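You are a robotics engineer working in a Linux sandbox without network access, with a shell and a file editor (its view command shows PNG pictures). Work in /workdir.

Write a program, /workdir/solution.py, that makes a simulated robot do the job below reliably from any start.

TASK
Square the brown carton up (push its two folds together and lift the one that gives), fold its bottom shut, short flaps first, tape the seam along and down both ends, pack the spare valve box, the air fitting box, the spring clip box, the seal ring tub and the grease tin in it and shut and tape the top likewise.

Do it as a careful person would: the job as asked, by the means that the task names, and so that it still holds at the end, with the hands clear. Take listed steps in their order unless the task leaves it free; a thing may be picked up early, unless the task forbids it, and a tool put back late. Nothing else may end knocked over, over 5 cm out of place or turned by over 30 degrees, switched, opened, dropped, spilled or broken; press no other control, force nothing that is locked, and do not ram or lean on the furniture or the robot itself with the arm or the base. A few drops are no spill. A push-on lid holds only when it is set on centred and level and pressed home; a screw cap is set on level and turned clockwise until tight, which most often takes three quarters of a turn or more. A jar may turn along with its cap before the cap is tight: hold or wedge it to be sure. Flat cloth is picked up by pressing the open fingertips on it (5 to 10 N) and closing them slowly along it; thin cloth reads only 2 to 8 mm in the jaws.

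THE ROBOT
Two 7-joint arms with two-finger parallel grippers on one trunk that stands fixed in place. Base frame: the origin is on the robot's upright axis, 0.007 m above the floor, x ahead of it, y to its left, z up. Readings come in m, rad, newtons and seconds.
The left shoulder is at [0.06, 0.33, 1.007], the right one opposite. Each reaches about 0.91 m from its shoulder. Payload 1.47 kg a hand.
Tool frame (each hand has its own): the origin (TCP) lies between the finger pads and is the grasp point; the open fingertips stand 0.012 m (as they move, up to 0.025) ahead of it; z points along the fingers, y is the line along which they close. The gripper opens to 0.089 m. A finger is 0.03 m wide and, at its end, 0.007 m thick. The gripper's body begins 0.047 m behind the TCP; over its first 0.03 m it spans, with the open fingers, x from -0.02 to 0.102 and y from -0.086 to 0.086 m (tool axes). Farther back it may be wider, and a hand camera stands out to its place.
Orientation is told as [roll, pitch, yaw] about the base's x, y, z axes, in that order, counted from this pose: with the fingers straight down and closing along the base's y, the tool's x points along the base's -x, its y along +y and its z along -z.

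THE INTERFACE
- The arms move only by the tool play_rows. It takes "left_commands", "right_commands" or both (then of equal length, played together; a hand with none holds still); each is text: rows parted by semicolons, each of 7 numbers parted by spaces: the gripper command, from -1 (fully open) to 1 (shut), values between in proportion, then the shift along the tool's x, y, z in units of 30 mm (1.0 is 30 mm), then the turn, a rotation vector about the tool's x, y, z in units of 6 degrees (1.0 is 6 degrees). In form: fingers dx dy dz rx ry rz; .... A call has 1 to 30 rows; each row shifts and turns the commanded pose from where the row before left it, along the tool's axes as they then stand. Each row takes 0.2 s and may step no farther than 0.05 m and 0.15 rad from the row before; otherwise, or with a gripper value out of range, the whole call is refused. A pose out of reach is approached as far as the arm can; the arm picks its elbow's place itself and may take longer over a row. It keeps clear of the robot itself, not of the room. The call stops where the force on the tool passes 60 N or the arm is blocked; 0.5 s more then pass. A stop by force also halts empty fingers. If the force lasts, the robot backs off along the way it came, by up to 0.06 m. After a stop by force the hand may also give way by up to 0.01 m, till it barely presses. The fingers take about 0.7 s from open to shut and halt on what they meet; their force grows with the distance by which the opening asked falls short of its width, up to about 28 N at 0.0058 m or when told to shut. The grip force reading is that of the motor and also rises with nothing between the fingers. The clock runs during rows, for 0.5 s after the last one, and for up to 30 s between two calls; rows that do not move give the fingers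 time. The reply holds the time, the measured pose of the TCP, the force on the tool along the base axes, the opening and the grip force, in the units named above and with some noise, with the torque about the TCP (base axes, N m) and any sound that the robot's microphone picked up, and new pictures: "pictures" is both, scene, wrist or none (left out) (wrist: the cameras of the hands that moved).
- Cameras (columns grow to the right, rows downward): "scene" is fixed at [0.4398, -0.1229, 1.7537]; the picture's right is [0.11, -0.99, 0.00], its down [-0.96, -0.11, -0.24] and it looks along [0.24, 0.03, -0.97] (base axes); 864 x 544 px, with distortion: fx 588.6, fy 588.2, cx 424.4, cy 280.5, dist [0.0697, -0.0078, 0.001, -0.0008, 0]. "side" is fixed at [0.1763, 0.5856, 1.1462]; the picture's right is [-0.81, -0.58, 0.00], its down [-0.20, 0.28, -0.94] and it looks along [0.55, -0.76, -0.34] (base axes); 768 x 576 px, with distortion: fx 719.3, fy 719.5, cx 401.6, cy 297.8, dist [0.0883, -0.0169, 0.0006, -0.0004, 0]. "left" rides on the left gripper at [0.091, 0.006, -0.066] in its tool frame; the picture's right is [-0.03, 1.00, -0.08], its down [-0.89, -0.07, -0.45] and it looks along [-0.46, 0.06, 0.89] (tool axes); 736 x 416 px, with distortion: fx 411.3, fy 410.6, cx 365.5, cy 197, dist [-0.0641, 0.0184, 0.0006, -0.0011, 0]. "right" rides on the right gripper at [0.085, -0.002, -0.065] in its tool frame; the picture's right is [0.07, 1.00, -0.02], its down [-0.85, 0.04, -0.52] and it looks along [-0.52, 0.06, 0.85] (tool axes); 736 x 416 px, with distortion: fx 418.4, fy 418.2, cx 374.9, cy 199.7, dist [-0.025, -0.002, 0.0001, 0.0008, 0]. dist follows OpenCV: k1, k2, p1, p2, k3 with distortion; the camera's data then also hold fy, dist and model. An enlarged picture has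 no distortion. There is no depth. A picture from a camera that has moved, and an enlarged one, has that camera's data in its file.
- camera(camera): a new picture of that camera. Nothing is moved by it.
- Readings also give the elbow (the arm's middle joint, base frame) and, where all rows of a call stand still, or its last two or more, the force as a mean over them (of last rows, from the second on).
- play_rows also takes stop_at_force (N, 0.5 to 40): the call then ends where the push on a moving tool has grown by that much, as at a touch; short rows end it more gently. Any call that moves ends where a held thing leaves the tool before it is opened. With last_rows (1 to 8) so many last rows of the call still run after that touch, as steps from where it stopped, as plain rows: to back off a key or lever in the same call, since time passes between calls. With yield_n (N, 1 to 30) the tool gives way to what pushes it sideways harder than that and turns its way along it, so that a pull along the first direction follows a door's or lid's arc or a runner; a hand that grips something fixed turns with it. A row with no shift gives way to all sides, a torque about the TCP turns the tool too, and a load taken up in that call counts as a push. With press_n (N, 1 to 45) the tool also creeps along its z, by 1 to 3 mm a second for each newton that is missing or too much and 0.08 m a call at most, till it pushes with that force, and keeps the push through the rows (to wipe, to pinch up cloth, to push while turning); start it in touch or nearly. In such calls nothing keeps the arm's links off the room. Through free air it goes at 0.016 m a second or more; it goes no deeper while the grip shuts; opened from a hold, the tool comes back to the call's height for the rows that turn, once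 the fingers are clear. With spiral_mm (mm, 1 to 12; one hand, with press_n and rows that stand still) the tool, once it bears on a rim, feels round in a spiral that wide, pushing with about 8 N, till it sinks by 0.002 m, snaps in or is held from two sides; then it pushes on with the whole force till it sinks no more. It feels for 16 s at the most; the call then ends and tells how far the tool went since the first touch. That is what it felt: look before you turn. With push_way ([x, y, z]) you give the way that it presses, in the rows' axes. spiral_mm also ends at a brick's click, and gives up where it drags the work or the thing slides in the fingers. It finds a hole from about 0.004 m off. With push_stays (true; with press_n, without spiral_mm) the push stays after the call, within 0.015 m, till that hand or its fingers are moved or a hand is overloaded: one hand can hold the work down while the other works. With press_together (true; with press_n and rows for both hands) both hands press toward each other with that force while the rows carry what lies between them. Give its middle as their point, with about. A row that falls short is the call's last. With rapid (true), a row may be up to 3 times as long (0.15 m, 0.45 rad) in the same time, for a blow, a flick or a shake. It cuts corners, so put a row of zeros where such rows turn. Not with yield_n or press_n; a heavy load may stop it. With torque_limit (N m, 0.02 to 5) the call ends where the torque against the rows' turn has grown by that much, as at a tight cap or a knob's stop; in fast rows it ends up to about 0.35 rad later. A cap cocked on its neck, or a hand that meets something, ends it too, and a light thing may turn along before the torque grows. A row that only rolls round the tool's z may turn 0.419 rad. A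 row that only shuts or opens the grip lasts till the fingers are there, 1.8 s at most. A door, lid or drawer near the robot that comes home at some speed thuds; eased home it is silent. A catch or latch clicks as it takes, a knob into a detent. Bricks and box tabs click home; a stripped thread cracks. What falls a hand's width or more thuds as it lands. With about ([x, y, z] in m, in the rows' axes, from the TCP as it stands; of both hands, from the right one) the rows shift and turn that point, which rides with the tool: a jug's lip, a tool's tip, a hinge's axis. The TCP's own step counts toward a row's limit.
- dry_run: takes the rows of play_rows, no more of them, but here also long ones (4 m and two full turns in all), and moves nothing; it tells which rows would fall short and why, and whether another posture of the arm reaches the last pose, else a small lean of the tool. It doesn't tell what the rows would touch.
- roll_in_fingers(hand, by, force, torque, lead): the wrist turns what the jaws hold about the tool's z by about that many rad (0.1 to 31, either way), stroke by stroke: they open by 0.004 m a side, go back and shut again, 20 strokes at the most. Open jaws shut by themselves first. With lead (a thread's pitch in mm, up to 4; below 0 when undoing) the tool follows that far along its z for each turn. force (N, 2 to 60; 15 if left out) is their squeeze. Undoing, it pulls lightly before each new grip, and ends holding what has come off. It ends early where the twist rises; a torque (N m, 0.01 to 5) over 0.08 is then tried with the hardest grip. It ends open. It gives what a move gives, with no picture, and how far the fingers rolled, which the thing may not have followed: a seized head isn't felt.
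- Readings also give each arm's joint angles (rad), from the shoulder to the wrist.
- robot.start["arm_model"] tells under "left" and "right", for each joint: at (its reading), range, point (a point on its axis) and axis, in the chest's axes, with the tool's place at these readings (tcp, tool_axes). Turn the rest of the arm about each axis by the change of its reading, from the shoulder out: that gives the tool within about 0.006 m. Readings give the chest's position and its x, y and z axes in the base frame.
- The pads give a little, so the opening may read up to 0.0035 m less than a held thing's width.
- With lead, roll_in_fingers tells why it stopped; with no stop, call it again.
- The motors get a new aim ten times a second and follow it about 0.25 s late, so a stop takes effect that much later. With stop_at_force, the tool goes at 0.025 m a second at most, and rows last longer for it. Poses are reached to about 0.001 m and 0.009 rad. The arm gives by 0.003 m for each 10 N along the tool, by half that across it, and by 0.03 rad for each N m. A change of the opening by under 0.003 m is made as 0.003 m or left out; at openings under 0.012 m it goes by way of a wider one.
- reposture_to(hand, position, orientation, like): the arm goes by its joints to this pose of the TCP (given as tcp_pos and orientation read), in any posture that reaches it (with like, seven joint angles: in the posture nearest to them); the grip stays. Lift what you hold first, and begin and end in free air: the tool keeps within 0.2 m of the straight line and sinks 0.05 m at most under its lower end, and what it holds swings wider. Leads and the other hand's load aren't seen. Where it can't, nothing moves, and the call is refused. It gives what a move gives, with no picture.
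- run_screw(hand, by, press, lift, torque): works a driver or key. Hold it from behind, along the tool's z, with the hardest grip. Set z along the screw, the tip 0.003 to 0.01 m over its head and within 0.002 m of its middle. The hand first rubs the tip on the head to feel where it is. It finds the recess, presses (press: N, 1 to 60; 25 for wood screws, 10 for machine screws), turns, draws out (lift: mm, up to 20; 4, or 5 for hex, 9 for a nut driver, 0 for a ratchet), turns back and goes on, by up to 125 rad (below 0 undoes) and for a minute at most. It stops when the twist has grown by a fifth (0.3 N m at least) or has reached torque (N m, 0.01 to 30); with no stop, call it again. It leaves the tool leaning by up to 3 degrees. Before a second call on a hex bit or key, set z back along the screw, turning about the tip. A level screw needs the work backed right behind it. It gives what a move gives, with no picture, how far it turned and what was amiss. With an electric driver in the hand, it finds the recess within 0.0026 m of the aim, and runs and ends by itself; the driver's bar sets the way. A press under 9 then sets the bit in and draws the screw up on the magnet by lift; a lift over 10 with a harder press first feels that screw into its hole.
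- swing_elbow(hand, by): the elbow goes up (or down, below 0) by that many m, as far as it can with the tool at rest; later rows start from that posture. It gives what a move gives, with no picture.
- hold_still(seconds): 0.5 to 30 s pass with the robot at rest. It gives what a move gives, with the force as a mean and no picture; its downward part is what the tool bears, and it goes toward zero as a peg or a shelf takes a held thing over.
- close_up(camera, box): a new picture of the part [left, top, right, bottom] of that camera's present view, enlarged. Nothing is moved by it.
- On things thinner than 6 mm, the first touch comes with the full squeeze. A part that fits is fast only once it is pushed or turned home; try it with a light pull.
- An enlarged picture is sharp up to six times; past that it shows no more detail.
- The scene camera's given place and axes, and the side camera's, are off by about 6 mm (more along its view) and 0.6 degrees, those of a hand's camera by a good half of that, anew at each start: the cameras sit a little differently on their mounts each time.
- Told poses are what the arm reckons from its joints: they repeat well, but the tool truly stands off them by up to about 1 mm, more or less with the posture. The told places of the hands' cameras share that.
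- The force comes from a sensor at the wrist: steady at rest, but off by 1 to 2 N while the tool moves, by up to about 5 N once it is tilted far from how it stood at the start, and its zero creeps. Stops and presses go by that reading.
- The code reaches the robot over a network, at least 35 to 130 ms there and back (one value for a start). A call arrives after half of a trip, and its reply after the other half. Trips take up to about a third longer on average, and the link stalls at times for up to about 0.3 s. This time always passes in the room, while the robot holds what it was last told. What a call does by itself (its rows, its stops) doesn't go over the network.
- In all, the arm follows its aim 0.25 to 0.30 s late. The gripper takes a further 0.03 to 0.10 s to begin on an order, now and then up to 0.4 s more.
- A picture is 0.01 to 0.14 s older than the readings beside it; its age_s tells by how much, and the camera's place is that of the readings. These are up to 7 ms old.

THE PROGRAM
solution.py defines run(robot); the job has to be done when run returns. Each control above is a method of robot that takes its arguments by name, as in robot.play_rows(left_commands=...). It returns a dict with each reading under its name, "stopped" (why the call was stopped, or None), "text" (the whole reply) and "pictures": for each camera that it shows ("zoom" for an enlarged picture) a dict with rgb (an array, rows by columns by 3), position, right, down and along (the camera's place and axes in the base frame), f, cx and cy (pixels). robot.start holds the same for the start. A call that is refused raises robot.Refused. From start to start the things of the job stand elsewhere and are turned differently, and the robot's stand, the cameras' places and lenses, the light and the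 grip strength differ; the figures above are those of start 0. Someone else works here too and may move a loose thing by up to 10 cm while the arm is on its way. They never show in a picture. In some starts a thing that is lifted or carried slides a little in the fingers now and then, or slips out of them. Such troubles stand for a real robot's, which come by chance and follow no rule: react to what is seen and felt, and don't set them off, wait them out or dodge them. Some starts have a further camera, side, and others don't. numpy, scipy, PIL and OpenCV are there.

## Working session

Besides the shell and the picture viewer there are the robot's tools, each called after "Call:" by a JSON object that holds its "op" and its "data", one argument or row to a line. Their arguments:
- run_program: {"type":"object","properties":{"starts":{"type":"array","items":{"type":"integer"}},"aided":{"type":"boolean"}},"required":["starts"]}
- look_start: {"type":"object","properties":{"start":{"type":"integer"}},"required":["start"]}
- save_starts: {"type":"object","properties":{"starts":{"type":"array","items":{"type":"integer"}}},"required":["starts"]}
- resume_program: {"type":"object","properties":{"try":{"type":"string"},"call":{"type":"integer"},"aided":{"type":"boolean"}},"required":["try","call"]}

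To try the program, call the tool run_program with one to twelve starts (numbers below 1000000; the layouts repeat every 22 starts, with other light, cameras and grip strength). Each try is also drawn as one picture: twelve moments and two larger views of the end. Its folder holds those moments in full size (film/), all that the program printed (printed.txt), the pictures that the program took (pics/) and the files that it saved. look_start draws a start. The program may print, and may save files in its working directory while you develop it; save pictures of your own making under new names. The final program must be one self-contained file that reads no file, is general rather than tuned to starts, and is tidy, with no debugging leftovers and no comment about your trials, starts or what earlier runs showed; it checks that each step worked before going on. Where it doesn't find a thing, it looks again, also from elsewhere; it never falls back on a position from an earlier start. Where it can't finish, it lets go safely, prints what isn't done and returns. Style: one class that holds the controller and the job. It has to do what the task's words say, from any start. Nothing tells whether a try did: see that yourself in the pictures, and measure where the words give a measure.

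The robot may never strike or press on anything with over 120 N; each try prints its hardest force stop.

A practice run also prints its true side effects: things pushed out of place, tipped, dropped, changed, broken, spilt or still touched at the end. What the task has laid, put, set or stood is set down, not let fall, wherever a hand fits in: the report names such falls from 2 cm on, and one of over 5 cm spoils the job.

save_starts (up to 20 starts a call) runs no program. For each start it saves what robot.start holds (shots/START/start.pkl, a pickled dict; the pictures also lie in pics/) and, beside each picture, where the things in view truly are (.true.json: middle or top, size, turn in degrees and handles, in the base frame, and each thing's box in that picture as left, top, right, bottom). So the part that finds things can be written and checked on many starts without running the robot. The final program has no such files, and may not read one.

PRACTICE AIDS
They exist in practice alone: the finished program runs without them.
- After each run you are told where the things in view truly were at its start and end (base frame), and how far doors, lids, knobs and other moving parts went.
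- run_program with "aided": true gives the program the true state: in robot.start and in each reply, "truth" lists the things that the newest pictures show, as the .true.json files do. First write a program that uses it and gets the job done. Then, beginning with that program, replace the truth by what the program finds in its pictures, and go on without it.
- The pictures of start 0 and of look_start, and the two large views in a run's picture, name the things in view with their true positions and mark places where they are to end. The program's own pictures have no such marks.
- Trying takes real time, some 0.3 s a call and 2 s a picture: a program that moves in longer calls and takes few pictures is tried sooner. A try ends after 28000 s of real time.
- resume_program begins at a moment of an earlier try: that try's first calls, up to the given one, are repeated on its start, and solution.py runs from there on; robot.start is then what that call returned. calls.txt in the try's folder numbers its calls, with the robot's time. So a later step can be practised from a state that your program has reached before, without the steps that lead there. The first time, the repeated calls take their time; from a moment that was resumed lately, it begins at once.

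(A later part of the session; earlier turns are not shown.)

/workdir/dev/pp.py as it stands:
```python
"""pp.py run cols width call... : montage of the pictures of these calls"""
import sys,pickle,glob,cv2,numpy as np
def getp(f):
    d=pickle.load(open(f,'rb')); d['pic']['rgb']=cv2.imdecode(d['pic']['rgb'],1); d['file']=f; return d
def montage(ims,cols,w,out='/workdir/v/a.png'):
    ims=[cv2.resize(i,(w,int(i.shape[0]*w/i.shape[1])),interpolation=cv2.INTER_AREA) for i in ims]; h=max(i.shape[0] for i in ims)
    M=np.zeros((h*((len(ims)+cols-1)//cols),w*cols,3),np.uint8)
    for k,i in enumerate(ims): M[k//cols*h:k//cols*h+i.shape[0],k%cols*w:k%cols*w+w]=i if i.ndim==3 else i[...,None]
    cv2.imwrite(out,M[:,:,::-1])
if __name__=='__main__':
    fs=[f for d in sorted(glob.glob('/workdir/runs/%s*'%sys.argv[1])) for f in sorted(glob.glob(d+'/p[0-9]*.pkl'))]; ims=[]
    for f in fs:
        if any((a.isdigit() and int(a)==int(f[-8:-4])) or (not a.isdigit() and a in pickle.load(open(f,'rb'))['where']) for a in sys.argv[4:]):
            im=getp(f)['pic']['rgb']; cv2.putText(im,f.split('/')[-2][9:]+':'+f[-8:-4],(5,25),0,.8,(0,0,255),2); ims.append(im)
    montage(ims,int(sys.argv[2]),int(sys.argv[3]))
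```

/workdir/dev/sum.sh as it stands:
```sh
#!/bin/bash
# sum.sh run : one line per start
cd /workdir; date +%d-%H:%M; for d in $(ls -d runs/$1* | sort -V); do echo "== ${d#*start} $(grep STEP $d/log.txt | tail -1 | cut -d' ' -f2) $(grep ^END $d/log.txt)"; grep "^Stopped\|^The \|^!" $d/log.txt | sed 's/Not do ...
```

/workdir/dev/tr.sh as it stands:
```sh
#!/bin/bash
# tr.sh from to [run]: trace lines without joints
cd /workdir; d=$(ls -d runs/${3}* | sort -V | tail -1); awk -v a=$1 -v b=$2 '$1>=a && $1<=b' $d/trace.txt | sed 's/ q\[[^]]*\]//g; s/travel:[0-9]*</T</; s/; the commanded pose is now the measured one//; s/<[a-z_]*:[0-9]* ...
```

Call:
{"op": "run_program", "data": {
  "starts": [111,112,113,114,116,117,119,120,121,122,123,124],
  "aided": true
}}

```text
start 111: the program ran to its end; ended at 924 s after 501 calls; force stops 0; side effects: none; picture: runs/049_start111/film.png
truly, at the start (base frame, m): brown carton middle [0.677, -0.207, 0.77], turned -86.0 degrees; spare valve box middle [0.874, 0.18, 0.786], turned -32.0 degrees; brown carton inside top [0.632, -0.21, 0.857], turned -86.0 degrees; air fitting box middle [0.596, 0.119, 0.784], turned 115.0 degrees; spring clip box middle [0.73, 0.128, 0.783], turned -167.0 degrees; seal ring tub middle [0.687, 0.294, 0.789], turned 78.0 degrees; grease tin middle [0.593, 0.012, 0.785], turned 86.0 degrees; brown carton left bottom flap middle [0.585, -0.178, 0.777], turned to 0.0 degrees (shut 90.0, open 0.0); brown carton front bottom flap middle [0.583, -0.213, 0.77], turned to -0.0 degrees (shut 90.0, open 0.0)
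truly, at the end (base frame, m): brown carton middle [0.708, 0.023, 0.821], turned -31.0 degrees; spare valve box middle [0.583, -0.078, 0.793], turned -31.0 degrees; brown carton inside top [0.663, -0.052, 0.776], turned -31.0 degrees; air fitting box middle [0.733, -0.057, 0.792], turned -177.0 degrees; spring clip box middle [0.696, -0.129, 0.79], turned 176.0 degrees; seal ring tub middle [0.658, -0.039, 0.793], turned 68.0 degrees; grease tin middle [0.606, 0.0, 0.792], turned 53.0 degrees
truly, parts that move: brown carton left bottom flap turns from 90 (shut) to 0 (open) degrees: 0 at the start, 0 to 99.7 on the way, 89.7 at the end; brown carton front bottom flap turns from 90 (shut) to 0 (open) degrees: -0 at the start, -0.6 to 90.3 on the way, 90 at the end; brown carton right bottom flap turns from 90 (shut) to 0 (open) degrees: -0 at the start, -0 to 95.1 on the way, 89.7 at the end; brown carton back bottom flap turns from 90 (shut) to 0 (open) degrees: 0 at the start, 0 to 90.3 on the way, 90 at the end; brown carton right wall turns from 90 (shut) to 0 (open) degrees: 2 at the start, 2 to 135 on the way, 89.4 at the end; brown carton back wall turns from 90 (shut) to 0 (open) degrees: 178 at the start, 45 to 178 on the way, 90.6 at the end; brown carton right top flap turns from 90 (shut) to 0 (open) degrees: -0 at the start, -0 to 95.6 on the way, 90 at the end; brown carton back top flap turns from 90 (shut) to 0 (open) degrees: 0 at the start, -0.1 to 90.3 on the way, 90.2 at the end

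start 112: the program ran to its end; ended at 1091 s after 568 calls; force stops 0; side effects: none; picture: runs/049_start112/film.png
truly, at the start (base frame, m): brown carton middle [0.66, -0.237, 0.765], turned -94.0 degrees; spare valve box middle [0.551, 0.01, 0.783], turned -131.0 degrees; brown carton inside top [0.615, -0.234, 0.852], turned -94.0 degrees; air fitting box middle [0.663, -0.015, 0.781], turned -88.0 degrees; spring clip box middle [0.615, 0.2, 0.779], turned 6.0 degrees; seal ring tub middle [0.836, -0.066, 0.783], turned -170.0 degrees; grease tin middle [0.792, 0.031, 0.78], turned 94.0 degrees; brown carton front bottom flap middle [0.566, -0.23, 0.765], turned to -0.0 degrees (shut 90.0, open 0.0); brown carton left bottom flap middle [0.573, -0.196, 0.772], turned to 0.0 degrees (shut 90.0, open 0.0); brown carton back bottom flap middle [0.555, -0.4, 0.775], turned to 0.0 degrees (shut 90.0, open 0.0); brown carton right bottom flap middle [0.556, -0.435, 0.768], turned to -0.0 degrees (shut 90.0, open 0.0); brown carton left wall middle [0.662, -0.202, 0.772], turned to 2.0 degrees (shut 90.0, open 0.0); brown carton back wall middle [0.648, -0.406, 0.775], turned to 178.0 degrees (shut 90.0, open 0.0); brown carton right wall middle [0.646, -0.442, 0.768], turned to 2.0 degrees (shut 90.0, open 0.0)
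truly, at the end (base frame, m): brown carton middle [0.653, -0.015, 0.816], turned -27.0 degrees; spring clip box middle [0.655, -0.164, 0.786], turned 2.0 degrees; grease tin middle [0.553, -0.047, 0.787], turned 56.0 degrees
truly, parts that move: brown carton front bottom flap turns from 90 (shut) to 0 (open) degrees: -0 at the start, -1 to 90.3 on the way, 90 at the end; brown carton left bottom flap turns from 90 (shut) to 0 (open) degrees: 0 at the start, 0 to 99.3 on the way, 89.7 at the end; brown carton back bottom flap turns from 90 (shut) to 0 (open) degrees: 0 at the start, 0 to 90.3 on the way, 90 at the end; brown carton right bottom flap turns from 90 (shut) to 0 (open) degrees: -0 at the start, -0 to 96.2 on the way, 89.7 at the end; brown carton left wall turns from 90 (shut) to 0 (open) degrees: 2 at the start, 2 to 109.7 on the way, 88.4 at the end; brown carton back wall turns from 90 (shut) to 0 (open) degrees: 178 at the start, 45.8 to 178 on the way, 91.6 at the end; brown carton right wall turns from 90 (shut) to 0 (open) degrees: 2 at the start, 2 to 134.2 on the way, 88.4 at the end; brown carton right top flap turns from 90 (shut) to 0 (open) degrees: -0 at the start, -0 to 95.8 on the way, 90 at the end

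start 113: the program ran to its end; ended at 902 s after 465 calls; force stops 0; side effects: none; picture: runs/049_start113/film.png
truly, at the start (base frame, m): brown carton middle [0.604, -0.178, 0.767], turned -80.0 degrees; spare valve box middle [0.744, 0.094, 0.784], turned 97.0 degrees; brown carton inside top [0.56, -0.186, 0.854], turned -80.0 degrees; air fitting box middle [0.654, 0.263, 0.782], turned 143.0 degrees; spring clip box middle [0.85, 0.013, 0.78], turned -87.0 degrees; seal ring tub middle [0.711, -0.014, 0.786], turned -29.0 degrees; grease tin middle [0.6, 0.112, 0.781], turned 72.0 degrees; brown carton left bottom flap middle [0.509, -0.16, 0.774], turned to 0.0 degrees (shut 90.0, open 0.0); brown carton front bottom flap middle [0.511, -0.195, 0.767], turned to 0.0 degrees (shut 90.0, open 0.0); brown carton back bottom flap middle [0.542, -0.362, 0.777], turned to 0.0 degrees (shut 90.0, open 0.0); brown carton left wall middle [0.597, -0.144, 0.774], turned to 2.0 degrees (shut 90.0, open 0.0); brown carton right bottom flap middle [0.552, -0.396, 0.77], turned to -0.0 degrees (shut 90.0, open 0.0); brown carton back wall middle [0.634, -0.346, 0.777], turned to 178.0 degrees (shut 90.0, open 0.0); brown carton right wall middle [0.64, -0.38, 0.77], turned to 2.0 degrees (shut 90.0, open 0.0); brown carton left top flap middle [0.686, -0.128, 0.774], turned to 0.0 degrees (shut 90.0, open 0.0); brown carton front top flap middle [0.696, -0.162, 0.767], turned to 0.0 degrees (shut 90.0, open 0.0)
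truly, at the end (base frame, m): brown carton middle [0.691, 0.025, 0.818], turned -30.0 degrees; spare valve box middle [0.569, -0.077, 0.791], turned 150.0 degrees; brown carton inside top [0.648, -0.05, 0.773], turned -30.0 degrees; air fitting box middle [0.719, -0.054, 0.789], turned -176.0 degrees; spring clip box middle [0.691, -0.129, 0.787], turned 1.0 degrees; seal ring tub middle [0.643, -0.036, 0.79], turned 15.0 degrees; grease tin middle [0.594, 0.001, 0.788], turned 32.0 degrees
truly, parts that move: brown carton left bottom flap turns from 90 (shut) to 0 (open) degrees: 0 at the start, 0 to 99.8 on the way, 89.7 at the end; brown carton front bottom flap turns from 90 (shut) to 0 (open) degrees: 0 at the start, -0.1 to 90.3 on the way, 90 at the end; brown carton back bottom flap turns from 90 (shut) to 0 (open) degrees: 0 at the start, 0 to 90.3 on the way, 90 at the end; brown carton left wall turns from 90 (shut) to 0 (open) degrees: 2 at the start, 2 to 98 on the way, 89.5 at the end; brown carton right bottom flap turns from 90 (shut) to 0 (open) degrees: -0 at the start, -0 to 95.5 on the way, 89.7 at the end; brown carton back wall turns from 90 (shut) to 0 (open) degrees: 178 at the start, 45 to 178 on the way, 90.5 at the end; brown carton right wall turns from 90 (shut) to 0 (open) degrees: 2 at the start, 2 to 135 on the way, 89.5 at the end; brown carton left top flap turns from 90 (shut) to 0 (open) degrees: 0 at the start, 0 to 101.3 on the way, 90 at the end

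start 114: the program ran to its end; ended at 400 s after 227 calls; force stops 0; side effects: none; picture: runs/049_start114/film.png
truly, at the start (base frame, m): brown carton middle [0.672, -0.179, 0.763], turned -98.0 degrees; spare valve box middle [0.539, 0.059, 0.782], turned 22.0 degrees; brown carton inside top [0.628, -0.173, 0.85], turned -98.0 degrees; air fitting box middle [0.645, 0.209, 0.78], turned 169.0 degrees; spring clip box middle [0.764, 0.231, 0.778], turned 3.0 degrees; seal ring tub middle [0.82, 0.09, 0.78], turned 109.0 degrees; grease tin middle [0.827, 0.014, 0.777], turned -101.0 degrees; brown carton front bottom flap middle [0.579, -0.166, 0.763], turned to 0.0 degrees (shut 90.0, open 0.0); brown carton left bottom flap middle [0.588, -0.132, 0.77], turned to 0.0 degrees (shut 90.0, open 0.0); brown carton back bottom flap middle [0.555, -0.334, 0.773], turned to 0.0 degrees (shut 90.0, open 0.0); brown carton right bottom flap middle [0.554, -0.37, 0.766], turned to -0.0 degrees (shut 90.0, open 0.0); brown carton left wall middle [0.677, -0.145, 0.77], turned to 2.0 degrees (shut 90.0, open 0.0); brown carton back wall middle [0.648, -0.348, 0.773], turned to 178.0 degrees (shut 90.0, open 0.0); brown carton right wall middle [0.643, -0.383, 0.766], turned to 2.0 degrees (shut 90.0, open 0.0); brown carton left top flap middle [0.766, -0.157, 0.77], turned to 0.0 degrees (shut 90.0, open 0.0); brown carton front top flap middle [0.765, -0.192, 0.763], turned to 0.0 degrees (shut 90.0, open 0.0)
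truly, at the end (base frame, m): brown carton middle [0.576, -0.172, 0.898], turned -32.0 degrees; spare valve box middle [0.729, 0.32, 0.782], turned -1.0 degrees; brown carton inside top [0.621, -0.098, 0.943], turned -32.0 degrees; air fitting box middle [0.645, 0.209, 0.78], turned 169.0 degrees; spring clip box middle [0.764, 0.231, 0.778], turned 3.0 degrees; seal ring tub middle [0.82, 0.09, 0.78], turned 109.0 degrees; grease tin middle [0.626, 0.305, 0.777], turned -66.0 degrees; brown carton back bottom flap middle [0.651, -0.054, 0.975], turned to 52.4 degrees (shut 90.0, open 0.0); brown carton left bottom flap middle [0.555, -0.057, 0.946], turned to 87.9 degrees (shut 90.0, open 0.0); brown carton front bottom flap middle [0.594, -0.142, 0.975], turned to 52.3 degrees (shut 90.0, open 0.0)
truly, parts that move: brown carton front bottom flap turns from 90 (shut) to 0 (open) degrees: 0 at the start, -0.4 to 90.3 on the way, 52.3 at the end; brown carton left bottom flap turns from 90 (shut) to 0 (open) degrees: 0 at the start, 0 to 100.6 on the way, 87.9 at the end; brown carton back bottom flap turns from 90 (shut) to 0 (open) degrees: 0 at the start, -0.6 to 90.3 on the way, 52.4 at the end; brown carton right bottom flap turns from 90 (shut) to 0 (open) degrees: -0 at the start, -0 to 96.2 on the way, 87.9 at the end; brown carton left wall turns from 90 (shut) to 0 (open) degrees: 2 at the start, 2 to 135 on the way, 89.3 at the end; brown carton back wall turns from 90 (shut) to 0 (open) degrees: 178 at the start, 45 to 178 on the way, 90.7 at the end; brown carton right wall turns from 90 (shut) to 0 (open) degrees: 2 at the start, 2 to 135 on the way, 89.3 at the end; brown carton left top flap turns from 90 (shut) to 0 (open) degrees: 0 at the start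, 0 to 0 on the way, 0 at the end

start 116: the program ran to its end; ended at 1038 s after 561 calls; force stops 0; side effects: none; picture: runs/049_start116/film.png
truly, at the start (base frame, m): brown carton middle [0.625, -0.194, 0.76], turned -90.0 degrees; spare valve box middle [0.842, 0.072, 0.777], turned 94.0 degrees; brown carton inside top [0.58, -0.194, 0.846], turned -90.0 degrees; air fitting box middle [0.707, 0.04, 0.775], turned -87.0 degrees; spring clip box middle [0.549, 0.004, 0.773], turned -69.0 degrees; seal ring tub middle [0.748, 0.195, 0.777], turned -81.0 degrees; grease tin middle [0.588, 0.253, 0.774], turned -77.0 degrees; brown carton front bottom flap middle [0.531, -0.195, 0.76], turned to 0.0 degrees (shut 90.0, open 0.0); brown carton left bottom flap middle [0.535, -0.16, 0.767], turned to 0.0 degrees (shut 90.0, open 0.0); brown carton back bottom flap middle [0.532, -0.365, 0.769], turned to 0.0 degrees (shut 90.0, open 0.0); brown carton right bottom flap middle [0.536, -0.4, 0.763], turned to -0.0 degrees (shut 90.0, open 0.0); brown carton left wall middle [0.625, -0.159, 0.767], turned to 2.0 degrees (shut 90.0, open 0.0); brown carton back wall middle [0.626, -0.364, 0.769], turned to 178.0 degrees (shut 90.0, open 0.0); brown carton right wall middle [0.626, -0.399, 0.763], turned to 2.0 degrees (shut 90.0, open 0.0)
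truly, at the end (base frame, m): brown carton middle [0.658, -0.022, 0.81], turned -30.0 degrees; air fitting box middle [0.688, -0.1, 0.782], turned 5.0 degrees; grease tin middle [0.557, -0.045, 0.781], turned -132.0 degrees
truly, parts that move: brown carton front bottom flap turns from 90 (shut) to 0 (open) degrees: 0 at the start, -1.5 to 90.3 on the way, 90 at the end; brown carton left bottom flap turns from 90 (shut) to 0 (open) degrees: 0 at the start, 0 to 99.6 on the way, 89.7 at the end; brown carton back bottom flap turns from 90 (shut) to 0 (open) degrees: 0 at the start, 0 to 90.3 on the way, 90 at the end; brown carton right bottom flap turns from 90 (shut) to 0 (open) degrees: -0 at the start, -0 to 95.9 on the way, 89.7 at the end; brown carton left wall turns from 90 (shut) to 0 (open) degrees: 2 at the start, 2 to 97.4 on the way, 89.5 at the end; brown carton back wall turns from 90 (shut) to 0 (open) degrees: 178 at the start, 45.8 to 178 on the way, 90.5 at the end; brown carton right wall turns from 90 (shut) to 0 (open) degrees: 2 at the start, 2 to 134.2 on the way, 89.5 at the end; brown carton right top flap turns from 90 (shut) to 0 (open) degrees: -0 at the start, -0 to 95.2 on the way, 90 at the end

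start 117: the program ran to its end; ended at 911 s after 480 calls; force stops 0; side effects: none; picture: runs/049_start117/film.png
truly, at the start (base frame, m): brown carton middle [0.712, -0.241, 0.765], turned -97.0 degrees; spare valve box middle [0.673, -0.025, 0.782], turned -178.0 degrees; brown carton inside top [0.668, -0.236, 0.852], turned -97.0 degrees; air fitting box middle [0.713, 0.207, 0.78], turned -108.0 degrees; spring clip box middle [0.542, 0.076, 0.778], turned 14.0 degrees; seal ring tub middle [0.535, -0.073, 0.784], turned -45.0 degrees; grease tin middle [0.806, 0.129, 0.78], turned -159.0 degrees; brown carton front bottom flap middle [0.619, -0.23, 0.765], turned to 0.0 degrees (shut 90.0, open 0.0); brown carton left bottom flap middle [0.627, -0.196, 0.772], turned to 0.0 degrees (shut 90.0, open 0.0); brown carton back bottom flap middle [0.598, -0.399, 0.775], turned to 0.0 degrees (shut 90.0, open 0.0); brown carton right bottom flap middle [0.598, -0.434, 0.768], turned to -0.0 degrees (shut 90.0, open 0.0); brown carton left wall middle [0.716, -0.207, 0.772], turned to 2.0 degrees (shut 90.0, open 0.0); brown carton back wall middle [0.691, -0.41, 0.775], turned to 178.0 degrees (shut 90.0, open 0.0)
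truly, at the end (base frame, m): brown carton middle [0.653, -0.002, 0.816], turned -27.0 degrees; spare valve box middle [0.539, -0.112, 0.789], turned 153.0 degrees; brown carton inside top [0.615, -0.08, 0.771], turned -27.0 degrees; air fitting box middle [0.686, -0.08, 0.787], turned -173.0 degrees; spring clip box middle [0.657, -0.154, 0.786], turned 2.0 degrees; seal ring tub middle [0.61, -0.068, 0.787], turned 15.0 degrees; grease tin middle [0.557, -0.034, 0.787], turned 156.0 degrees
truly, parts that move: brown carton front bottom flap turns from 90 (shut) to 0 (open) degrees: 0 at the start, -0.1 to 90.3 on the way, 90 at the end; brown carton left bottom flap turns from 90 (shut) to 0 (open) degrees: 0 at the start, 0 to 101.2 on the way, 89.7 at the end; brown carton back bottom flap turns from 90 (shut) to 0 (open) degrees: 0 at the start, 0 to 90.3 on the way, 90 at the end; brown carton right bottom flap turns from 90 (shut) to 0 (open) degrees: -0 at the start, -0.1 to 96.4 on the way, 89.7 at the end; brown carton left wall turns from 90 (shut) to 0 (open) degrees: 2 at the start, 2 to 135 on the way, 88.8 at the end; brown carton back wall turns from 90 (shut) to 0 (open) degrees: 178 at the start, 45 to 178 on the way, 91.2 at the end; brown carton right wall turns from 90 (shut) to 0 (open) degrees: 2 at the start, 2 to 93.3 on the way, 88.8 at the end; brown carton back top flap turns from 90 (shut) to 0 (open) degrees: 0 at the start, -0.1 to 90.3 on the way, 90.2 at the end

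start 119: the program ran to its end; ended at 958 s after 511 calls; force stops 0; side effects: none; picture: runs/049_start119/film.png
truly, at the start (base frame, m): brown carton middle [0.674, -0.221, 0.768], turned -98.0 degrees; spare valve box middle [0.889, -0.028, 0.783], turned 75.0 degrees; brown carton inside top [0.63, -0.215, 0.854], turned -98.0 degrees; air fitting box middle [0.573, -0.027, 0.782], turned 158.0 degrees; spring clip box middle [0.624, 0.13, 0.78], turned 127.0 degrees; seal ring tub middle [0.728, 0.167, 0.787], turned 5.0 degrees; grease tin middle [0.842, 0.061, 0.781], turned 71.0 degrees; brown carton front bottom flap middle [0.581, -0.208, 0.768], turned to 0.0 degrees (shut 90.0, open 0.0); brown carton left bottom flap middle [0.59, -0.174, 0.774], turned to 0.0 degrees (shut 90.0, open 0.0); brown carton back bottom flap middle [0.558, -0.376, 0.777], turned to 0.0 degrees (shut 90.0, open 0.0); brown carton right bottom flap middle [0.557, -0.412, 0.771], turned to -0.0 degrees (shut 90.0, open 0.0); brown carton left wall middle [0.679, -0.186, 0.774], turned to 2.0 degrees (shut 90.0, open 0.0); brown carton back wall middle [0.651, -0.389, 0.777], turned to 178.0 degrees (shut 90.0, open 0.0); brown carton right wall middle [0.646, -0.424, 0.771], turned to 2.0 degrees (shut 90.0, open 0.0)
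truly, at the end (base frame, m): brown carton middle [0.683, 0.011, 0.818], turned -30.0 degrees; spare valve box middle [0.56, -0.091, 0.791], turned 150.0 degrees; brown carton inside top [0.639, -0.064, 0.774], turned -30.0 degrees; air fitting box middle [0.711, -0.067, 0.789], turned -176.0 degrees; spring clip box middle [0.669, -0.141, 0.787], turned 174.0 degrees; seal ring tub middle [0.633, -0.052, 0.791], turned 35.0 degrees; grease tin middle [0.581, -0.012, 0.788], turned 27.0 degrees
truly, parts that move: brown carton front bottom flap turns from 90 (shut) to 0 (open) degrees: 0 at the start, -0.8 to 90.3 on the way, 90 at the end; brown carton left bottom flap turns from 90 (shut) to 0 (open) degrees: 0 at the start, 0 to 90 on the way, 89.7 at the end; brown carton back bottom flap turns from 90 (shut) to 0 (open) degrees: 0 at the start, -0.5 to 90.3 on the way, 90 at the end; brown carton right bottom flap turns from 90 (shut) to 0 (open) degrees: -0 at the start, -0 to 90 on the way, 89.7 at the end; brown carton left wall turns from 90 (shut) to 0 (open) degrees: 2 at the start, 2 to 109.2 on the way, 89.5 at the end; brown carton back wall turns from 90 (shut) to 0 (open) degrees: 178 at the start, 45 to 178 on the way, 90.5 at the end; brown carton right wall turns from 90 (shut) to 0 (open) degrees: 2 at the start, 2 to 135 on the way, 89.5 at the end; brown carton right top flap turns from 90 (shut) to 0 (open) degrees: -0 at the start, -0 to 96 on the way, 90 at the end

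start 120: the program ran to its end; ended at 1043 s after 542 calls; force stops 0; side effects: none; picture: runs/049_start120/film.png
truly, at the start (base frame, m): brown carton middle [0.678, -0.21, 0.764], turned -88.0 degrees; spare valve box middle [0.81, 0.169, 0.783], turned 152.0 degrees; brown carton inside top [0.633, -0.211, 0.851], turned -88.0 degrees; air fitting box middle [0.624, 0.164, 0.781], turned 35.0 degrees; spring clip box middle [0.648, -0.023, 0.779], turned 57.0 degrees; seal ring tub middle [0.779, 0.014, 0.783], turned 77.0 degrees; grease tin middle [0.701, 0.076, 0.778], turned 1.0 degrees; brown carton left bottom flap middle [0.587, -0.178, 0.771], turned to 0.0 degrees (shut 90.0, open 0.0); brown carton front bottom flap middle [0.584, -0.213, 0.764], turned to 0.0 degrees (shut 90.0, open 0.0)
truly, at the end (base frame, m): brown carton middle [0.695, 0.023, 0.815], turned -30.0 degrees; spare valve box middle [0.575, -0.078, 0.79], turned 150.0 degrees; brown carton inside top [0.652, -0.052, 0.77], turned -30.0 degrees; air fitting box middle [0.725, -0.057, 0.788], turned 4.0 degrees; spring clip box middle [0.685, -0.132, 0.786], turned -17.0 degrees; seal ring tub middle [0.648, -0.042, 0.787], turned 102.0 degrees; grease tin middle [0.596, -0.002, 0.785], turned -41.0 degrees
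truly, parts that move: brown carton left bottom flap turns from 90 (shut) to 0 (open) degrees: 0 at the start, 0 to 98.7 on the way, 89.7 at the end; brown carton front bottom flap turns from 90 (shut) to 0 (open) degrees: 0 at the start, -0.5 to 90.3 on the way, 90 at the end; brown carton right bottom flap turns from 90 (shut) to 0 (open) degrees: -0 at the start, -0 to 96.3 on the way, 89.7 at the end; brown carton back bottom flap turns from 90 (shut) to 0 (open) degrees: 0 at the start, 0 to 90.3 on the way, 90 at the end; brown carton right wall turns from 90 (shut) to 0 (open) degrees: 2 at the start, 2 to 135 on the way, 89.1 at the end; brown carton back wall turns from 90 (shut) to 0 (open) degrees: 178 at the start, 45 to 178 on the way, 90.9 at the end; brown carton right top flap turns from 90 (shut) to 0 (open) degrees: -0 at the start, -0 to 94.7 on the way, 90 at the end; brown carton back top flap turns from 90 (shut) to 0 (open) degrees: 0 at the start, -0.1 to 90.3 on the way, 90.2 at the end

start 121: the program ran to its end; ended at 988 s after 498 calls; force stops 0; side effects: none; picture: runs/049_start121/film.png
truly, at the start (base frame, m): brown carton middle [0.634, -0.319, 0.765], turned -95.0 degrees; spare valve box middle [0.686, -0.008, 0.783], turned 0.0 degrees; brown carton inside top [0.59, -0.315, 0.852], turned -95.0 degrees; air fitting box middle [0.696, 0.098, 0.781], turned 49.0 degrees; spring clip box middle [0.763, -0.106, 0.779], turned -114.0 degrees; seal ring tub middle [0.56, 0.041, 0.782], turned -151.0 degrees; grease tin middle [0.598, -0.126, 0.78], turned 39.0 degrees; brown carton left bottom flap middle [0.548, -0.276, 0.772], turned to 0.0 degrees (shut 90.0, open 0.0); brown carton front bottom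 flap middle [0.541, -0.31, 0.765], turned to 0.0 degrees (shut 90.0, open 0.0); brown carton back bottom flap middle [0.525, -0.479, 0.775], turned to 0.0 degrees (shut 90.0, open 0.0); brown carton right bottom flap middle [0.525, -0.515, 0.768], turned to -0.0 degrees (shut 90.0, open 0.0); brown carton left wall middle [0.638, -0.284, 0.772], turned to 2.0 degrees (shut 90.0, open 0.0)
truly, at the end (base frame, m): brown carton middle [0.663, -0.016, 0.816], turned -30.0 degrees; spare valve box middle [0.544, -0.118, 0.79], turned -30.0 degrees; air fitting box middle [0.694, -0.096, 0.788], turned 4.0 degrees; spring clip box middle [0.655, -0.17, 0.786], turned -13.0 degrees; seal ring tub middle [0.615, -0.081, 0.786], turned -105.0 degrees; grease tin middle [0.565, -0.043, 0.787], turned 16.0 degrees
truly, parts that move: brown carton left bottom flap turns from 90 (shut) to 0 (open) degrees: 0 at the start, 0 to 100.8 on the way, 89.7 at the end; brown carton front bottom flap turns from 90 (shut) to 0 (open) degrees: 0 at the start, -1.5 to 90.3 on the way, 90 at the end; brown carton back bottom flap turns from 90 (shut) to 0 (open) degrees: 0 at the start, 0 to 90.3 on the way, 90 at the end; brown carton right bottom flap turns from 90 (shut) to 0 (open) degrees: -0 at the start, -0 to 96.9 on the way, 89.7 at the end; brown carton left wall turns from 90 (shut) to 0 (open) degrees: 2 at the start, 2 to 103.2 on the way, 89.4 at the end; brown carton right wall turns from 90 (shut) to 0 (open) degrees: 2 at the start, 2 to 135 on the way, 89.4 at the end; brown carton back wall turns from 90 (shut) to 0 (open) degrees: 178 at the start, 45 to 178 on the way, 90.6 at the end; brown carton right top flap turns from 90 (shut) to 0 (open) degrees: -0 at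 the start, -0 to 96 on the way, 90 at the end

start 122: the program ran to its end; ended at 920 s after 481 calls; force stops 0; side effects: none; picture: runs/049_start122/film.png
truly, at the start (base frame, m): brown carton middle [0.61, -0.209, 0.767], turned -71.0 degrees; spare valve box middle [0.7, 0.228, 0.785], turned 88.0 degrees; brown carton inside top [0.567, -0.224, 0.854], turned -71.0 degrees; air fitting box middle [0.608, 0.255, 0.783], turned -54.0 degrees; spring clip box middle [0.739, 0.089, 0.781], turned -70.0 degrees; seal ring tub middle [0.602, 0.034, 0.785], turned -11.0 degrees; grease tin middle [0.558, 0.116, 0.782], turned 151.0 degrees; brown carton left bottom flap middle [0.513, -0.206, 0.774], turned to 0.0 degrees (shut 90.0, open 0.0); brown carton front bottom flap middle [0.521, -0.24, 0.767], turned to 0.0 degrees (shut 90.0, open 0.0); brown carton left wall middle [0.598, -0.176, 0.774], turned to 2.0 degrees (shut 90.0, open 0.0); brown carton back bottom flap middle [0.578, -0.4, 0.777], turned to 0.0 degrees (shut 90.0, open 0.0); brown carton right bottom flap middle [0.593, -0.432, 0.77], turned to -0.0 degrees (shut 90.0, open 0.0); brown carton back wall middle [0.666, -0.369, 0.777], turned to 178.0 degrees (shut 90.0, open 0.0); brown carton left top flap middle [0.683, -0.146, 0.774], turned to 0.0 degrees (shut 90.0, open 0.0); brown carton front top flap middle [0.698, -0.178, 0.767], turned to 0.0 degrees (shut 90.0, open 0.0); brown carton right wall middle [0.678, -0.402, 0.77], turned to 2.0 degrees (shut 90.0, open 0.0)
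truly, at the end (base frame, m): brown carton middle [0.662, 0.009, 0.818], turned -27.0 degrees; spare valve box middle [0.548, -0.099, 0.792], turned 153.0 degrees; brown carton inside top [0.622, -0.068, 0.773], turned -27.0 degrees; air fitting box middle [0.696, -0.069, 0.79], turned 6.0 degrees; spring clip box middle [0.668, -0.141, 0.788], turned 1.0 degrees; seal ring tub middle [0.618, -0.058, 0.788], turned 66.0 degrees; grease tin middle [0.564, -0.024, 0.789], turned 111.0 degrees
truly, parts that move: brown carton left bottom flap turns from 90 (shut) to 0 (open) degrees: 0 at the start, 0 to 98.9 on the way, 89.7 at the end; brown carton front bottom flap turns from 90 (shut) to 0 (open) degrees: 0 at the start, -0.1 to 90.3 on the way, 90 at the end; brown carton left wall turns from 90 (shut) to 0 (open) degrees: 2 at the start, 2 to 108.7 on the way, 88.9 at the end; brown carton back bottom flap turns from 90 (shut) to 0 (open) degrees: 0 at the start, 0 to 90.3 on the way, 90 at the end; brown carton right bottom flap turns from 90 (shut) to 0 (open) degrees: -0 at the start, -0 to 97.6 on the way, 89.7 at the end; brown carton back wall turns from 90 (shut) to 0 (open) degrees: 178 at the start, 45 to 178 on the way, 91.1 at the end; brown carton left top flap turns from 90 (shut) to 0 (open) degrees: 0 at the start, 0 to 98.8 on the way, 90 at the end; brown carton front top flap turns from 90 (shut) to 0 (open) degrees: 0 at the start, -0.4 to 90.3 on the way, 90.3 at the end

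start 123: the program ran to its end; ended at 905 s after 480 calls; force stops 0; side effects: none; picture: runs/049_start123/film.png
truly, at the start (base frame, m): brown carton middle [0.645, -0.269, 0.762], turned -89.0 degrees; spare valve box middle [0.644, -0.073, 0.779], turned -14.0 degrees; brown carton inside top [0.6, -0.27, 0.849], turned -89.0 degrees; air fitting box middle [0.718, 0.164, 0.777], turned -171.0 degrees; spring clip box middle [0.594, 0.036, 0.775], turned -144.0 degrees; seal ring tub middle [0.539, -0.107, 0.781], turned -43.0 degrees; grease tin middle [0.712, 0.035, 0.777], turned 114.0 degrees; brown carton left bottom flap middle [0.554, -0.236, 0.769], turned to 0.0 degrees (shut 90.0, open 0.0); brown carton front bottom flap middle [0.551, -0.271, 0.762], turned to 0.0 degrees (shut 90.0, open 0.0); brown carton back bottom flap middle [0.555, -0.441, 0.772], turned to 0.0 degrees (shut 90.0, open 0.0); brown carton left wall middle [0.644, -0.234, 0.769], turned to 2.0 degrees (shut 90.0, open 0.0); brown carton right bottom flap middle [0.56, -0.476, 0.765], turned to -0.0 degrees (shut 90.0, open 0.0)
truly, at the end (base frame, m): brown carton middle [0.671, -0.011, 0.813], turned -30.0 degrees; spare valve box middle [0.55, -0.113, 0.786], turned -30.0 degrees; brown carton inside top [0.628, -0.086, 0.768], turned -30.0 degrees; air fitting box middle [0.699, -0.09, 0.784], turned -176.0 degrees; spring clip box middle [0.669, -0.165, 0.782], turned 179.0 degrees; seal ring tub middle [0.622, -0.074, 0.784], turned 57.0 degrees; grease tin middle [0.571, -0.037, 0.784], turned 76.0 degrees
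truly, parts that move: brown carton left bottom flap turns from 90 (shut) to 0 (open) degrees: 0 at the start, 0 to 99.3 on the way, 89.7 at the end; brown carton front bottom flap turns from 90 (shut) to 0 (open) degrees: 0 at the start, -1.5 to 90.3 on the way, 90 at the end; brown carton back bottom flap turns from 90 (shut) to 0 (open) degrees: 0 at the start, 0 to 90.3 on the way, 90 at the end; brown carton left wall turns from 90 (shut) to 0 (open) degrees: 2 at the start, 2 to 109.3 on the way, 88.7 at the end; brown carton right bottom flap turns from 90 (shut) to 0 (open) degrees: -0 at the start, -0 to 96.6 on the way, 89.7 at the end; brown carton right wall turns from 90 (shut) to 0 (open) degrees: 2 at the start, 2 to 135 on the way, 88.7 at the end; brown carton back wall turns from 90 (shut) to 0 (open) degrees: 178 at the start, 45 to 178 on the way, 91.3 at the end; brown carton right top flap turns from 90 (shut) to 0 (open) degrees: -0 at the start, -0 to 96.5 on the way, 90 at the end

start 124: the program ran to its end; ended at 1107 s after 603 calls; force stops 2, the hardest at 60 N; side effects: grease tin was let fall 2 cm into its place; picture: runs/049_start124/film.png
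truly, at the start (base frame, m): brown carton middle [0.617, -0.271, 0.76], turned -94.0 degrees; spare valve box middle [0.827, -0.103, 0.776], turned -111.0 degrees; brown carton inside top [0.572, -0.267, 0.846], turned -94.0 degrees; air fitting box middle [0.658, -0.043, 0.774], turned -81.0 degrees; spring clip box middle [0.836, 0.005, 0.772], turned -39.0 degrees; seal ring tub middle [0.527, -0.009, 0.779], turned 26.0 degrees; grease tin middle [0.591, 0.156, 0.773], turned 148.0 degrees; brown carton back bottom flap middle [0.51, -0.433, 0.769], turned to 0.0 degrees (shut 90.0, open 0.0); brown carton left bottom flap middle [0.53, -0.229, 0.767], turned to 0.0 degrees (shut 90.0, open 0.0); brown carton front bottom flap middle [0.523, -0.264, 0.76], turned to 0.0 degrees (shut 90.0, open 0.0); brown carton right bottom flap middle [0.511, -0.468, 0.763], turned to -0.0 degrees (shut 90.0, open 0.0); brown carton left wall middle [0.62, -0.236, 0.767], turned to 2.0 degrees (shut 90.0, open 0.0); brown carton back wall middle [0.604, -0.44, 0.769], turned to 178.0 degrees (shut 90.0, open 0.0); brown carton right wall middle [0.601, -0.476, 0.763], turned to 2.0 degrees (shut 90.0, open 0.0); brown carton left top flap middle [0.709, -0.243, 0.767], turned to 0.0 degrees (shut 90.0, open 0.0); brown carton back top flap middle [0.697, -0.448, 0.769], turned to 0.0 degrees (shut 90.0, open 0.0)
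truly, at the end (base frame, m): brown carton middle [0.659, -0.022, 0.81], turned -31.0 degrees; spare valve box middle [0.545, -0.104, 0.783], turned -47.0 degrees; brown carton inside top [0.614, -0.097, 0.766], turned -31.0 degrees; air fitting box middle [0.686, -0.101, 0.781], turned 3.0 degrees; spring clip box middle [0.643, -0.168, 0.779], turned -3.0 degrees; grease tin middle [0.559, -0.044, 0.78], turned 107.0 degrees
truly, parts that move: brown carton back bottom flap turns from 90 (shut) to 0 (open) degrees: 0 at the start, 0 to 90.3 on the way, 90 at the end; brown carton left bottom flap turns from 90 (shut) to 0 (open) degrees: 0 at the start, 0 to 99.6 on the way, 89.7 at the end; brown carton front bottom flap turns from 90 (shut) to 0 (open) degrees: 0 at the start, -0.2 to 90.3 on the way, 90 at the end; brown carton right bottom flap turns from 90 (shut) to 0 (open) degrees: -0 at the start, -0.1 to 95.7 on the way, 89.7 at the end; brown carton left wall turns from 90 (shut) to 0 (open) degrees: 2 at the start, 2 to 109.1 on the way, 89.3 at the end; brown carton back wall turns from 90 (shut) to 0 (open) degrees: 178 at the start, 45.2 to 178 on the way, 90.7 at the end; brown carton right wall turns from 90 (shut) to 0 (open) degrees: 2 at the start, 2 to 134.8 on the way, 89.3 at the end; brown carton left top flap turns from 90 (shut) to 0 (open) degrees: 0 at the start, 0 to 100.4 on the way, 90 at the end
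```

```bash
cd /workdir && dev/sum.sh 049; grep -c "tape False" runs/049*/log.txt | grep -v ":0"
```

```text
04-16:48
== 111 9 END 501 t 924
! 86 an item was not felt between the fingers grip:999<pick:982<put_aside:952
== 112 9 END 568 t 1091
! 399 what the left hand held has slipped out put_in:1491<pack_item:1461<pack:1447
== 113 9 END 465 t 902
== 114 4 
! 178 what the right hand held has slipped out travel:484<lay_strip:1389<tape_seam:1427
! 195 the tape gun was not found look_for_gun:773<take_gun:1300<tape_seam:1426
! 209 the tape gun was not found look_for_gun:773<take_gun:1300<tape_seam:1426
! 223 the tape gun was not found look_for_gun:773<take_gun:1300<tape_seam:1426
Stopped: the tape gun was not found. 
== 116 9 END 561 t 1038
! 248 the roller did not bear on the carton's end bear_on_wall:1370<lay_strip:1406<tape_seam:1427
! 423 what the left hand held has slipped out pick:983<pack_item:1460<pack:1447
== 117 9 END 480 t 911
== 119 9 END 511 t 958
== 120 9 END 542 t 1043
== 121 9 END 498 t 988
== 122 9 END 481 t 920
! 53 an item was not felt between the fingers grip:999<pick:982<put_aside:952
== 123 9 END 480 t 905
== 124 9 END 603 t 1107
! 118 a move was stopped: stopped in row 5 (right hand): the force on the tool passed its limit  open_sleeve:1071<square_up:1036<stand_bottom_up:1188
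! 132 a move was stopped: stopped in row 5 (right hand): the force on the tool passed its limit  open_sleeve:1071<square_up:1036<stand_bottom_up:1188
runs/049_start112/log.txt:1
runs/049_start116/log.txt:1
runs/049_start120/log.txt:1
runs/049_start124/log.txt:1
```

```bash
cd /workdir && cp -r src v/src_049; dev/tr.sh 172 182 049_start114; grep "tape False" runs/049*/log.txt; python3 dev/pp.py 049_start114 3 480 179 180 184 186 188 190 191 192 193
```

```text
172 331 take_gun:1306<tape_seam:1426 l p[557 -59 974] F[-4.6 2.9 18.2] o0.0/22 r p[673 -630 838] F[0.0 -0.4 0.8] o50.0/0 
173 333 take_gun:1307<tape_seam:1426 l p[557 -59 974] F[-4.6 3.1 18.2] o0.0/22 r p[673 -631 792] F[-0.1 -0.6 0.8] o50.0/0 
174 335 fingers:472 l p[557 -59 974] F[-4.5 2.8 18.3] o0.0/22 r p[672 -630 793] F[0.8 -1.0 2.1] o22.0/28 
175 335 take_gun:1310<tape_seam:1426 right
176 338 take_gun:1313<tape_seam:1426 l p[557 -59 974] F[-4.7 3.1 18.4] o0.0/22 r p[672 -630 854] F[-0.2 -0.6 -3.2] o22.0/28 
177 341 take_gun:1314<tape_seam:1426 l p[557 -59 974] F[-4.1 2.3 18.3] o0.0/23 r p[600 -500 1032] F[-0.1 0.6 -3.9] o22.0/28 
178 343 T r p[668 -394 1074] F[0.6 -1.6 2.3] o0.0/23 heard: thud | stopped (right hand): the held thing left the tool
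179 343  scene
180 343  side
181 344 let_go:1548 r p[668 -392 1091] F[0.5 -0.3 1.0] o0.0/23 
182 348 T r p[520 -470 1270] F[-0.2 -0.6 0.5] o0.0/23 
runs/049_start112/log.txt:  260 tape False [0.23 0.02 0.01 0.01 0.02 0.02 0.01 0.03 0.01 0.03 0.05 0.03]
runs/049_start116/log.txt:  263 tape False [0.24 0.01 0.01 0.01 0.01 0.03 0.04 0.02 0.01 0.01 0.02 0.01]
runs/049_start120/log.txt:  471 tape False [0.22 0.27 0.35 0.32 0.02 0.03 0.02 0.23 0.17 0.16 0.16 0.20]
runs/049_start124/log.txt:  312 tape False [0.26 0.02 0.02 0.01 0.02 0.01 0.03 0.01 0.03 0.04 0.01 0.03]
```

View /workdir/v/a.png

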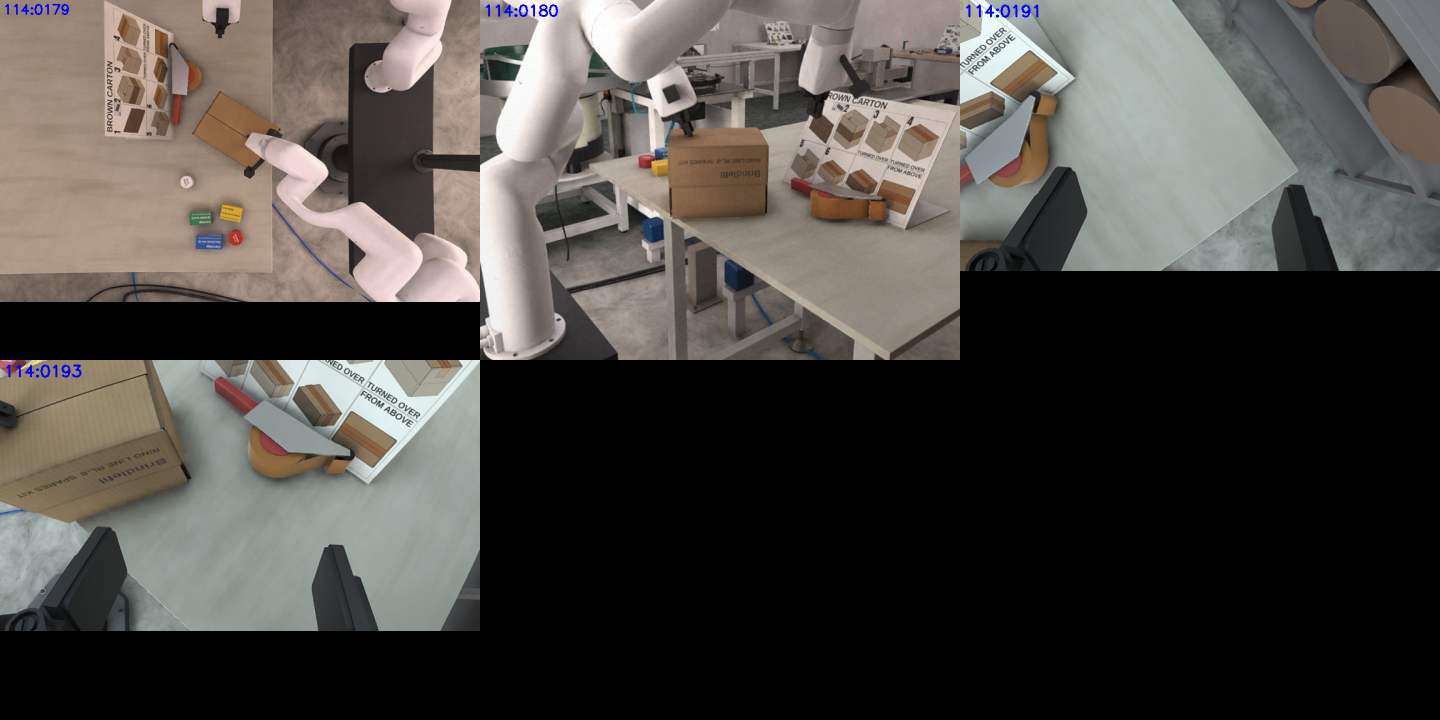

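```bash
cd /workdir && f() { dev/tr.sh $1 $2 $3 | sed 's/ l p[^F]*F[^]]*\] o[^ ]*//' | cut -c1-120; }; f 221 238 049_start112; echo; f 446 458 049_start120; grep inhand runs/049_start1{12,16,20,24}/log.txt | cut -c14-
```

```text
221 435 bear_on_wall:1362 r p[745 -182 1096] F[1.5 -2.3 -5.2] o22.0/28 
222 436 bear_on_wall:1366 r p[738 -177 1096] F[1.4 -2.1 -5.0] o22.0/28 
223 437 bear_on_wall:1366 r p[731 -174 1096] F[4.1 -3.6 -4.9] o22.0/28 
224 438 bear_on_wall:1366 r p[728 -172 1098] F[5.6 -4.3 -4.9] o22.0/28 heard: rip
225 439 bear_on_wall:1366 r p[726 -172 1098] F[6.3 -5.0 -4.6] o22.0/28 
226 440 bear_on_wall:1366 r p[725 -171 1098] F[6.8 -5.1 -4.9] o22.5/28 
227 442 roll:1384 r p[705 -156 1153] F[2.2 -2.7 -4.5] o22.0/28 heard: rip
228 443 roll:1384 r p[698 -153 1156] F[4.6 -4.3 -1.0] o22.0/28 heard: rip
229 444 roll:1384 r p[699 -154 1150] F[6.7 -5.3 -2.0] o22.0/28 
230 445 roll:1384 r p[700 -155 1146] F[7.0 -5.4 0.1] o22.5/28 
231 446 roll:1384 r p[700 -156 1137] F[8.0 -6.6 -5.0] o22.5/28 heard: rip
232 447 roll:1384 r p[700 -156 1134] F[7.9 -6.5 -4.3] o22.5/28 
233 449 roll:1384 r p[666 -135 1139] F[8.6 -6.9 0.9] o30.5/28 
234 451 roll:1384 r p[620 -103 1145] F[3.2 -2.8 8.9] o32.8/28 
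235 454 lay_strip:1401<tape_seam:1427 r p[621 -102 1146] F[2.0 -2.0 11.1] o32.0/27 
236 456 roll:1384 r p[562 -66 1140] F[2.4 -2.6 6.6] o29.5/28 heard: snap
237 459 roll:1384 r p[497 -26 1132] F[3.0 -3.2 3.4] o27.2/28 
238 462 roll:1384 r p[417 23 1102] F[3.6 -3.5 1.5] o25.5/28 

446 861 lay_strip:1401<tape_seam:1427 r p[650 -52 1061] F[0.9 -1.5 8.8] o33.5/20 
447 863 roll:1384 r p[589 -18 1055] F[0.5 -1.4 4.1] o31.6/21 heard: rip
448 866 roll:1384 r p[523 20 1044] F[0.7 -1.3 3.4] o30.0/20 heard: snap, rip
449 869 roll:1384 r p[443 66 1014] F[1.0 -1.6 1.0] o28.4/20 heard: rip, rip
450 870 roll:1384 r p[441 68 1011] F[-1.0 -1.1 4.3] o28.4/20 
451 872 lay_strip:1403<tape_seam:1427 
452 874 lay_strip:1404<tape_seam:1427 
453 876 roll:1384 r p[413 84 1030] F[0.2 -1.4 -4.1] o21.9/20 heard: rip
454 877 bear_on_wall:1362 r p[408 87 1005] F[-0.2 -1.3 -4.5] o21.9/20 
455 878 bear_on_wall:1366 r p[416 82 1005] F[0.2 -1.3 -4.1] o21.9/20 
456 879 bear_on_wall:1366 r p[423 79 1004] F[-3.2 0.7 -3.9] o21.9/20 heard: rip
457 880 bear_on_wall:1366 r p[425 78 1005] F[-4.9 1.5 -3.6] o22.4/20 
458 881 bear_on_wall:1366 r p[426 77 1005] F[-5.2 2.3 -3.3] o22.4/20 
t112/log.txt:  214 inhand [-0.3 0.6 2.5 1.6]
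t112/log.txt:  218 inhand [-1.1 0.3 4.3 8.9]
t112/log.txt:  280 inhand [1.7 0.3 2.9 2.4]
t112/log.txt:  284 inhand [0.2 0.5 5.6 8.4]
t112/log.txt:  510 inhand [0.6 0.6 2.7 2.5]
t112/log.txt:  514 inhand [0.1 0.8 5.2 5.5]
t116/log.txt:  196 inhand [-1.0 0.1 1.1 2.7]
t116/log.txt:  200 inhand [0.5 1.2 2.5 12.4]
t116/log.txt:  283 inhand [2.3 -0.2 1.8 3.7]
t116/log.txt:  287 inhand [2.4 1.2 2.2 8.4]
t116/log.txt:  513 inhand [1.5 0.2 1.4 3.1]
t116/log.txt:  517 inhand [3.6 0.2 2.8 13.0]
t120/log.txt:  201 inhand [-0.3 0.3 0.3 0.7]
t120/log.txt:  205 inhand [0.0 -0.9 2.5 7.3]
t120/log.txt:  426 inhand [1.4 -0.1 1.6 2.0]
t120/log.txt:  430 inhand [1.0 0.6 4.5 8.9]
t120/log.txt:  491 inhand [1.1 -0.7 1.2 1.2]
t120/log.txt:  495 inhand [0.8 -0.1 3.5 8.4]
t124/log.txt:  264 inhand [-0.2 0.3 2.1 0.7]
t124/log.txt:  268 inhand [1.2 1.8 1.2 6.7]
t124/log.txt:  332 inhand [-0.2 0.5 1.9 0.5]
t124/log.txt:  336 inhand [1.4 1.4 1.2 6.9]
t124/log.txt:  546 inhand [0.5 0.7 1.9 1.4]
t124/log.txt:  550 inhand [1.4 1.6 2.6 7.9]
```

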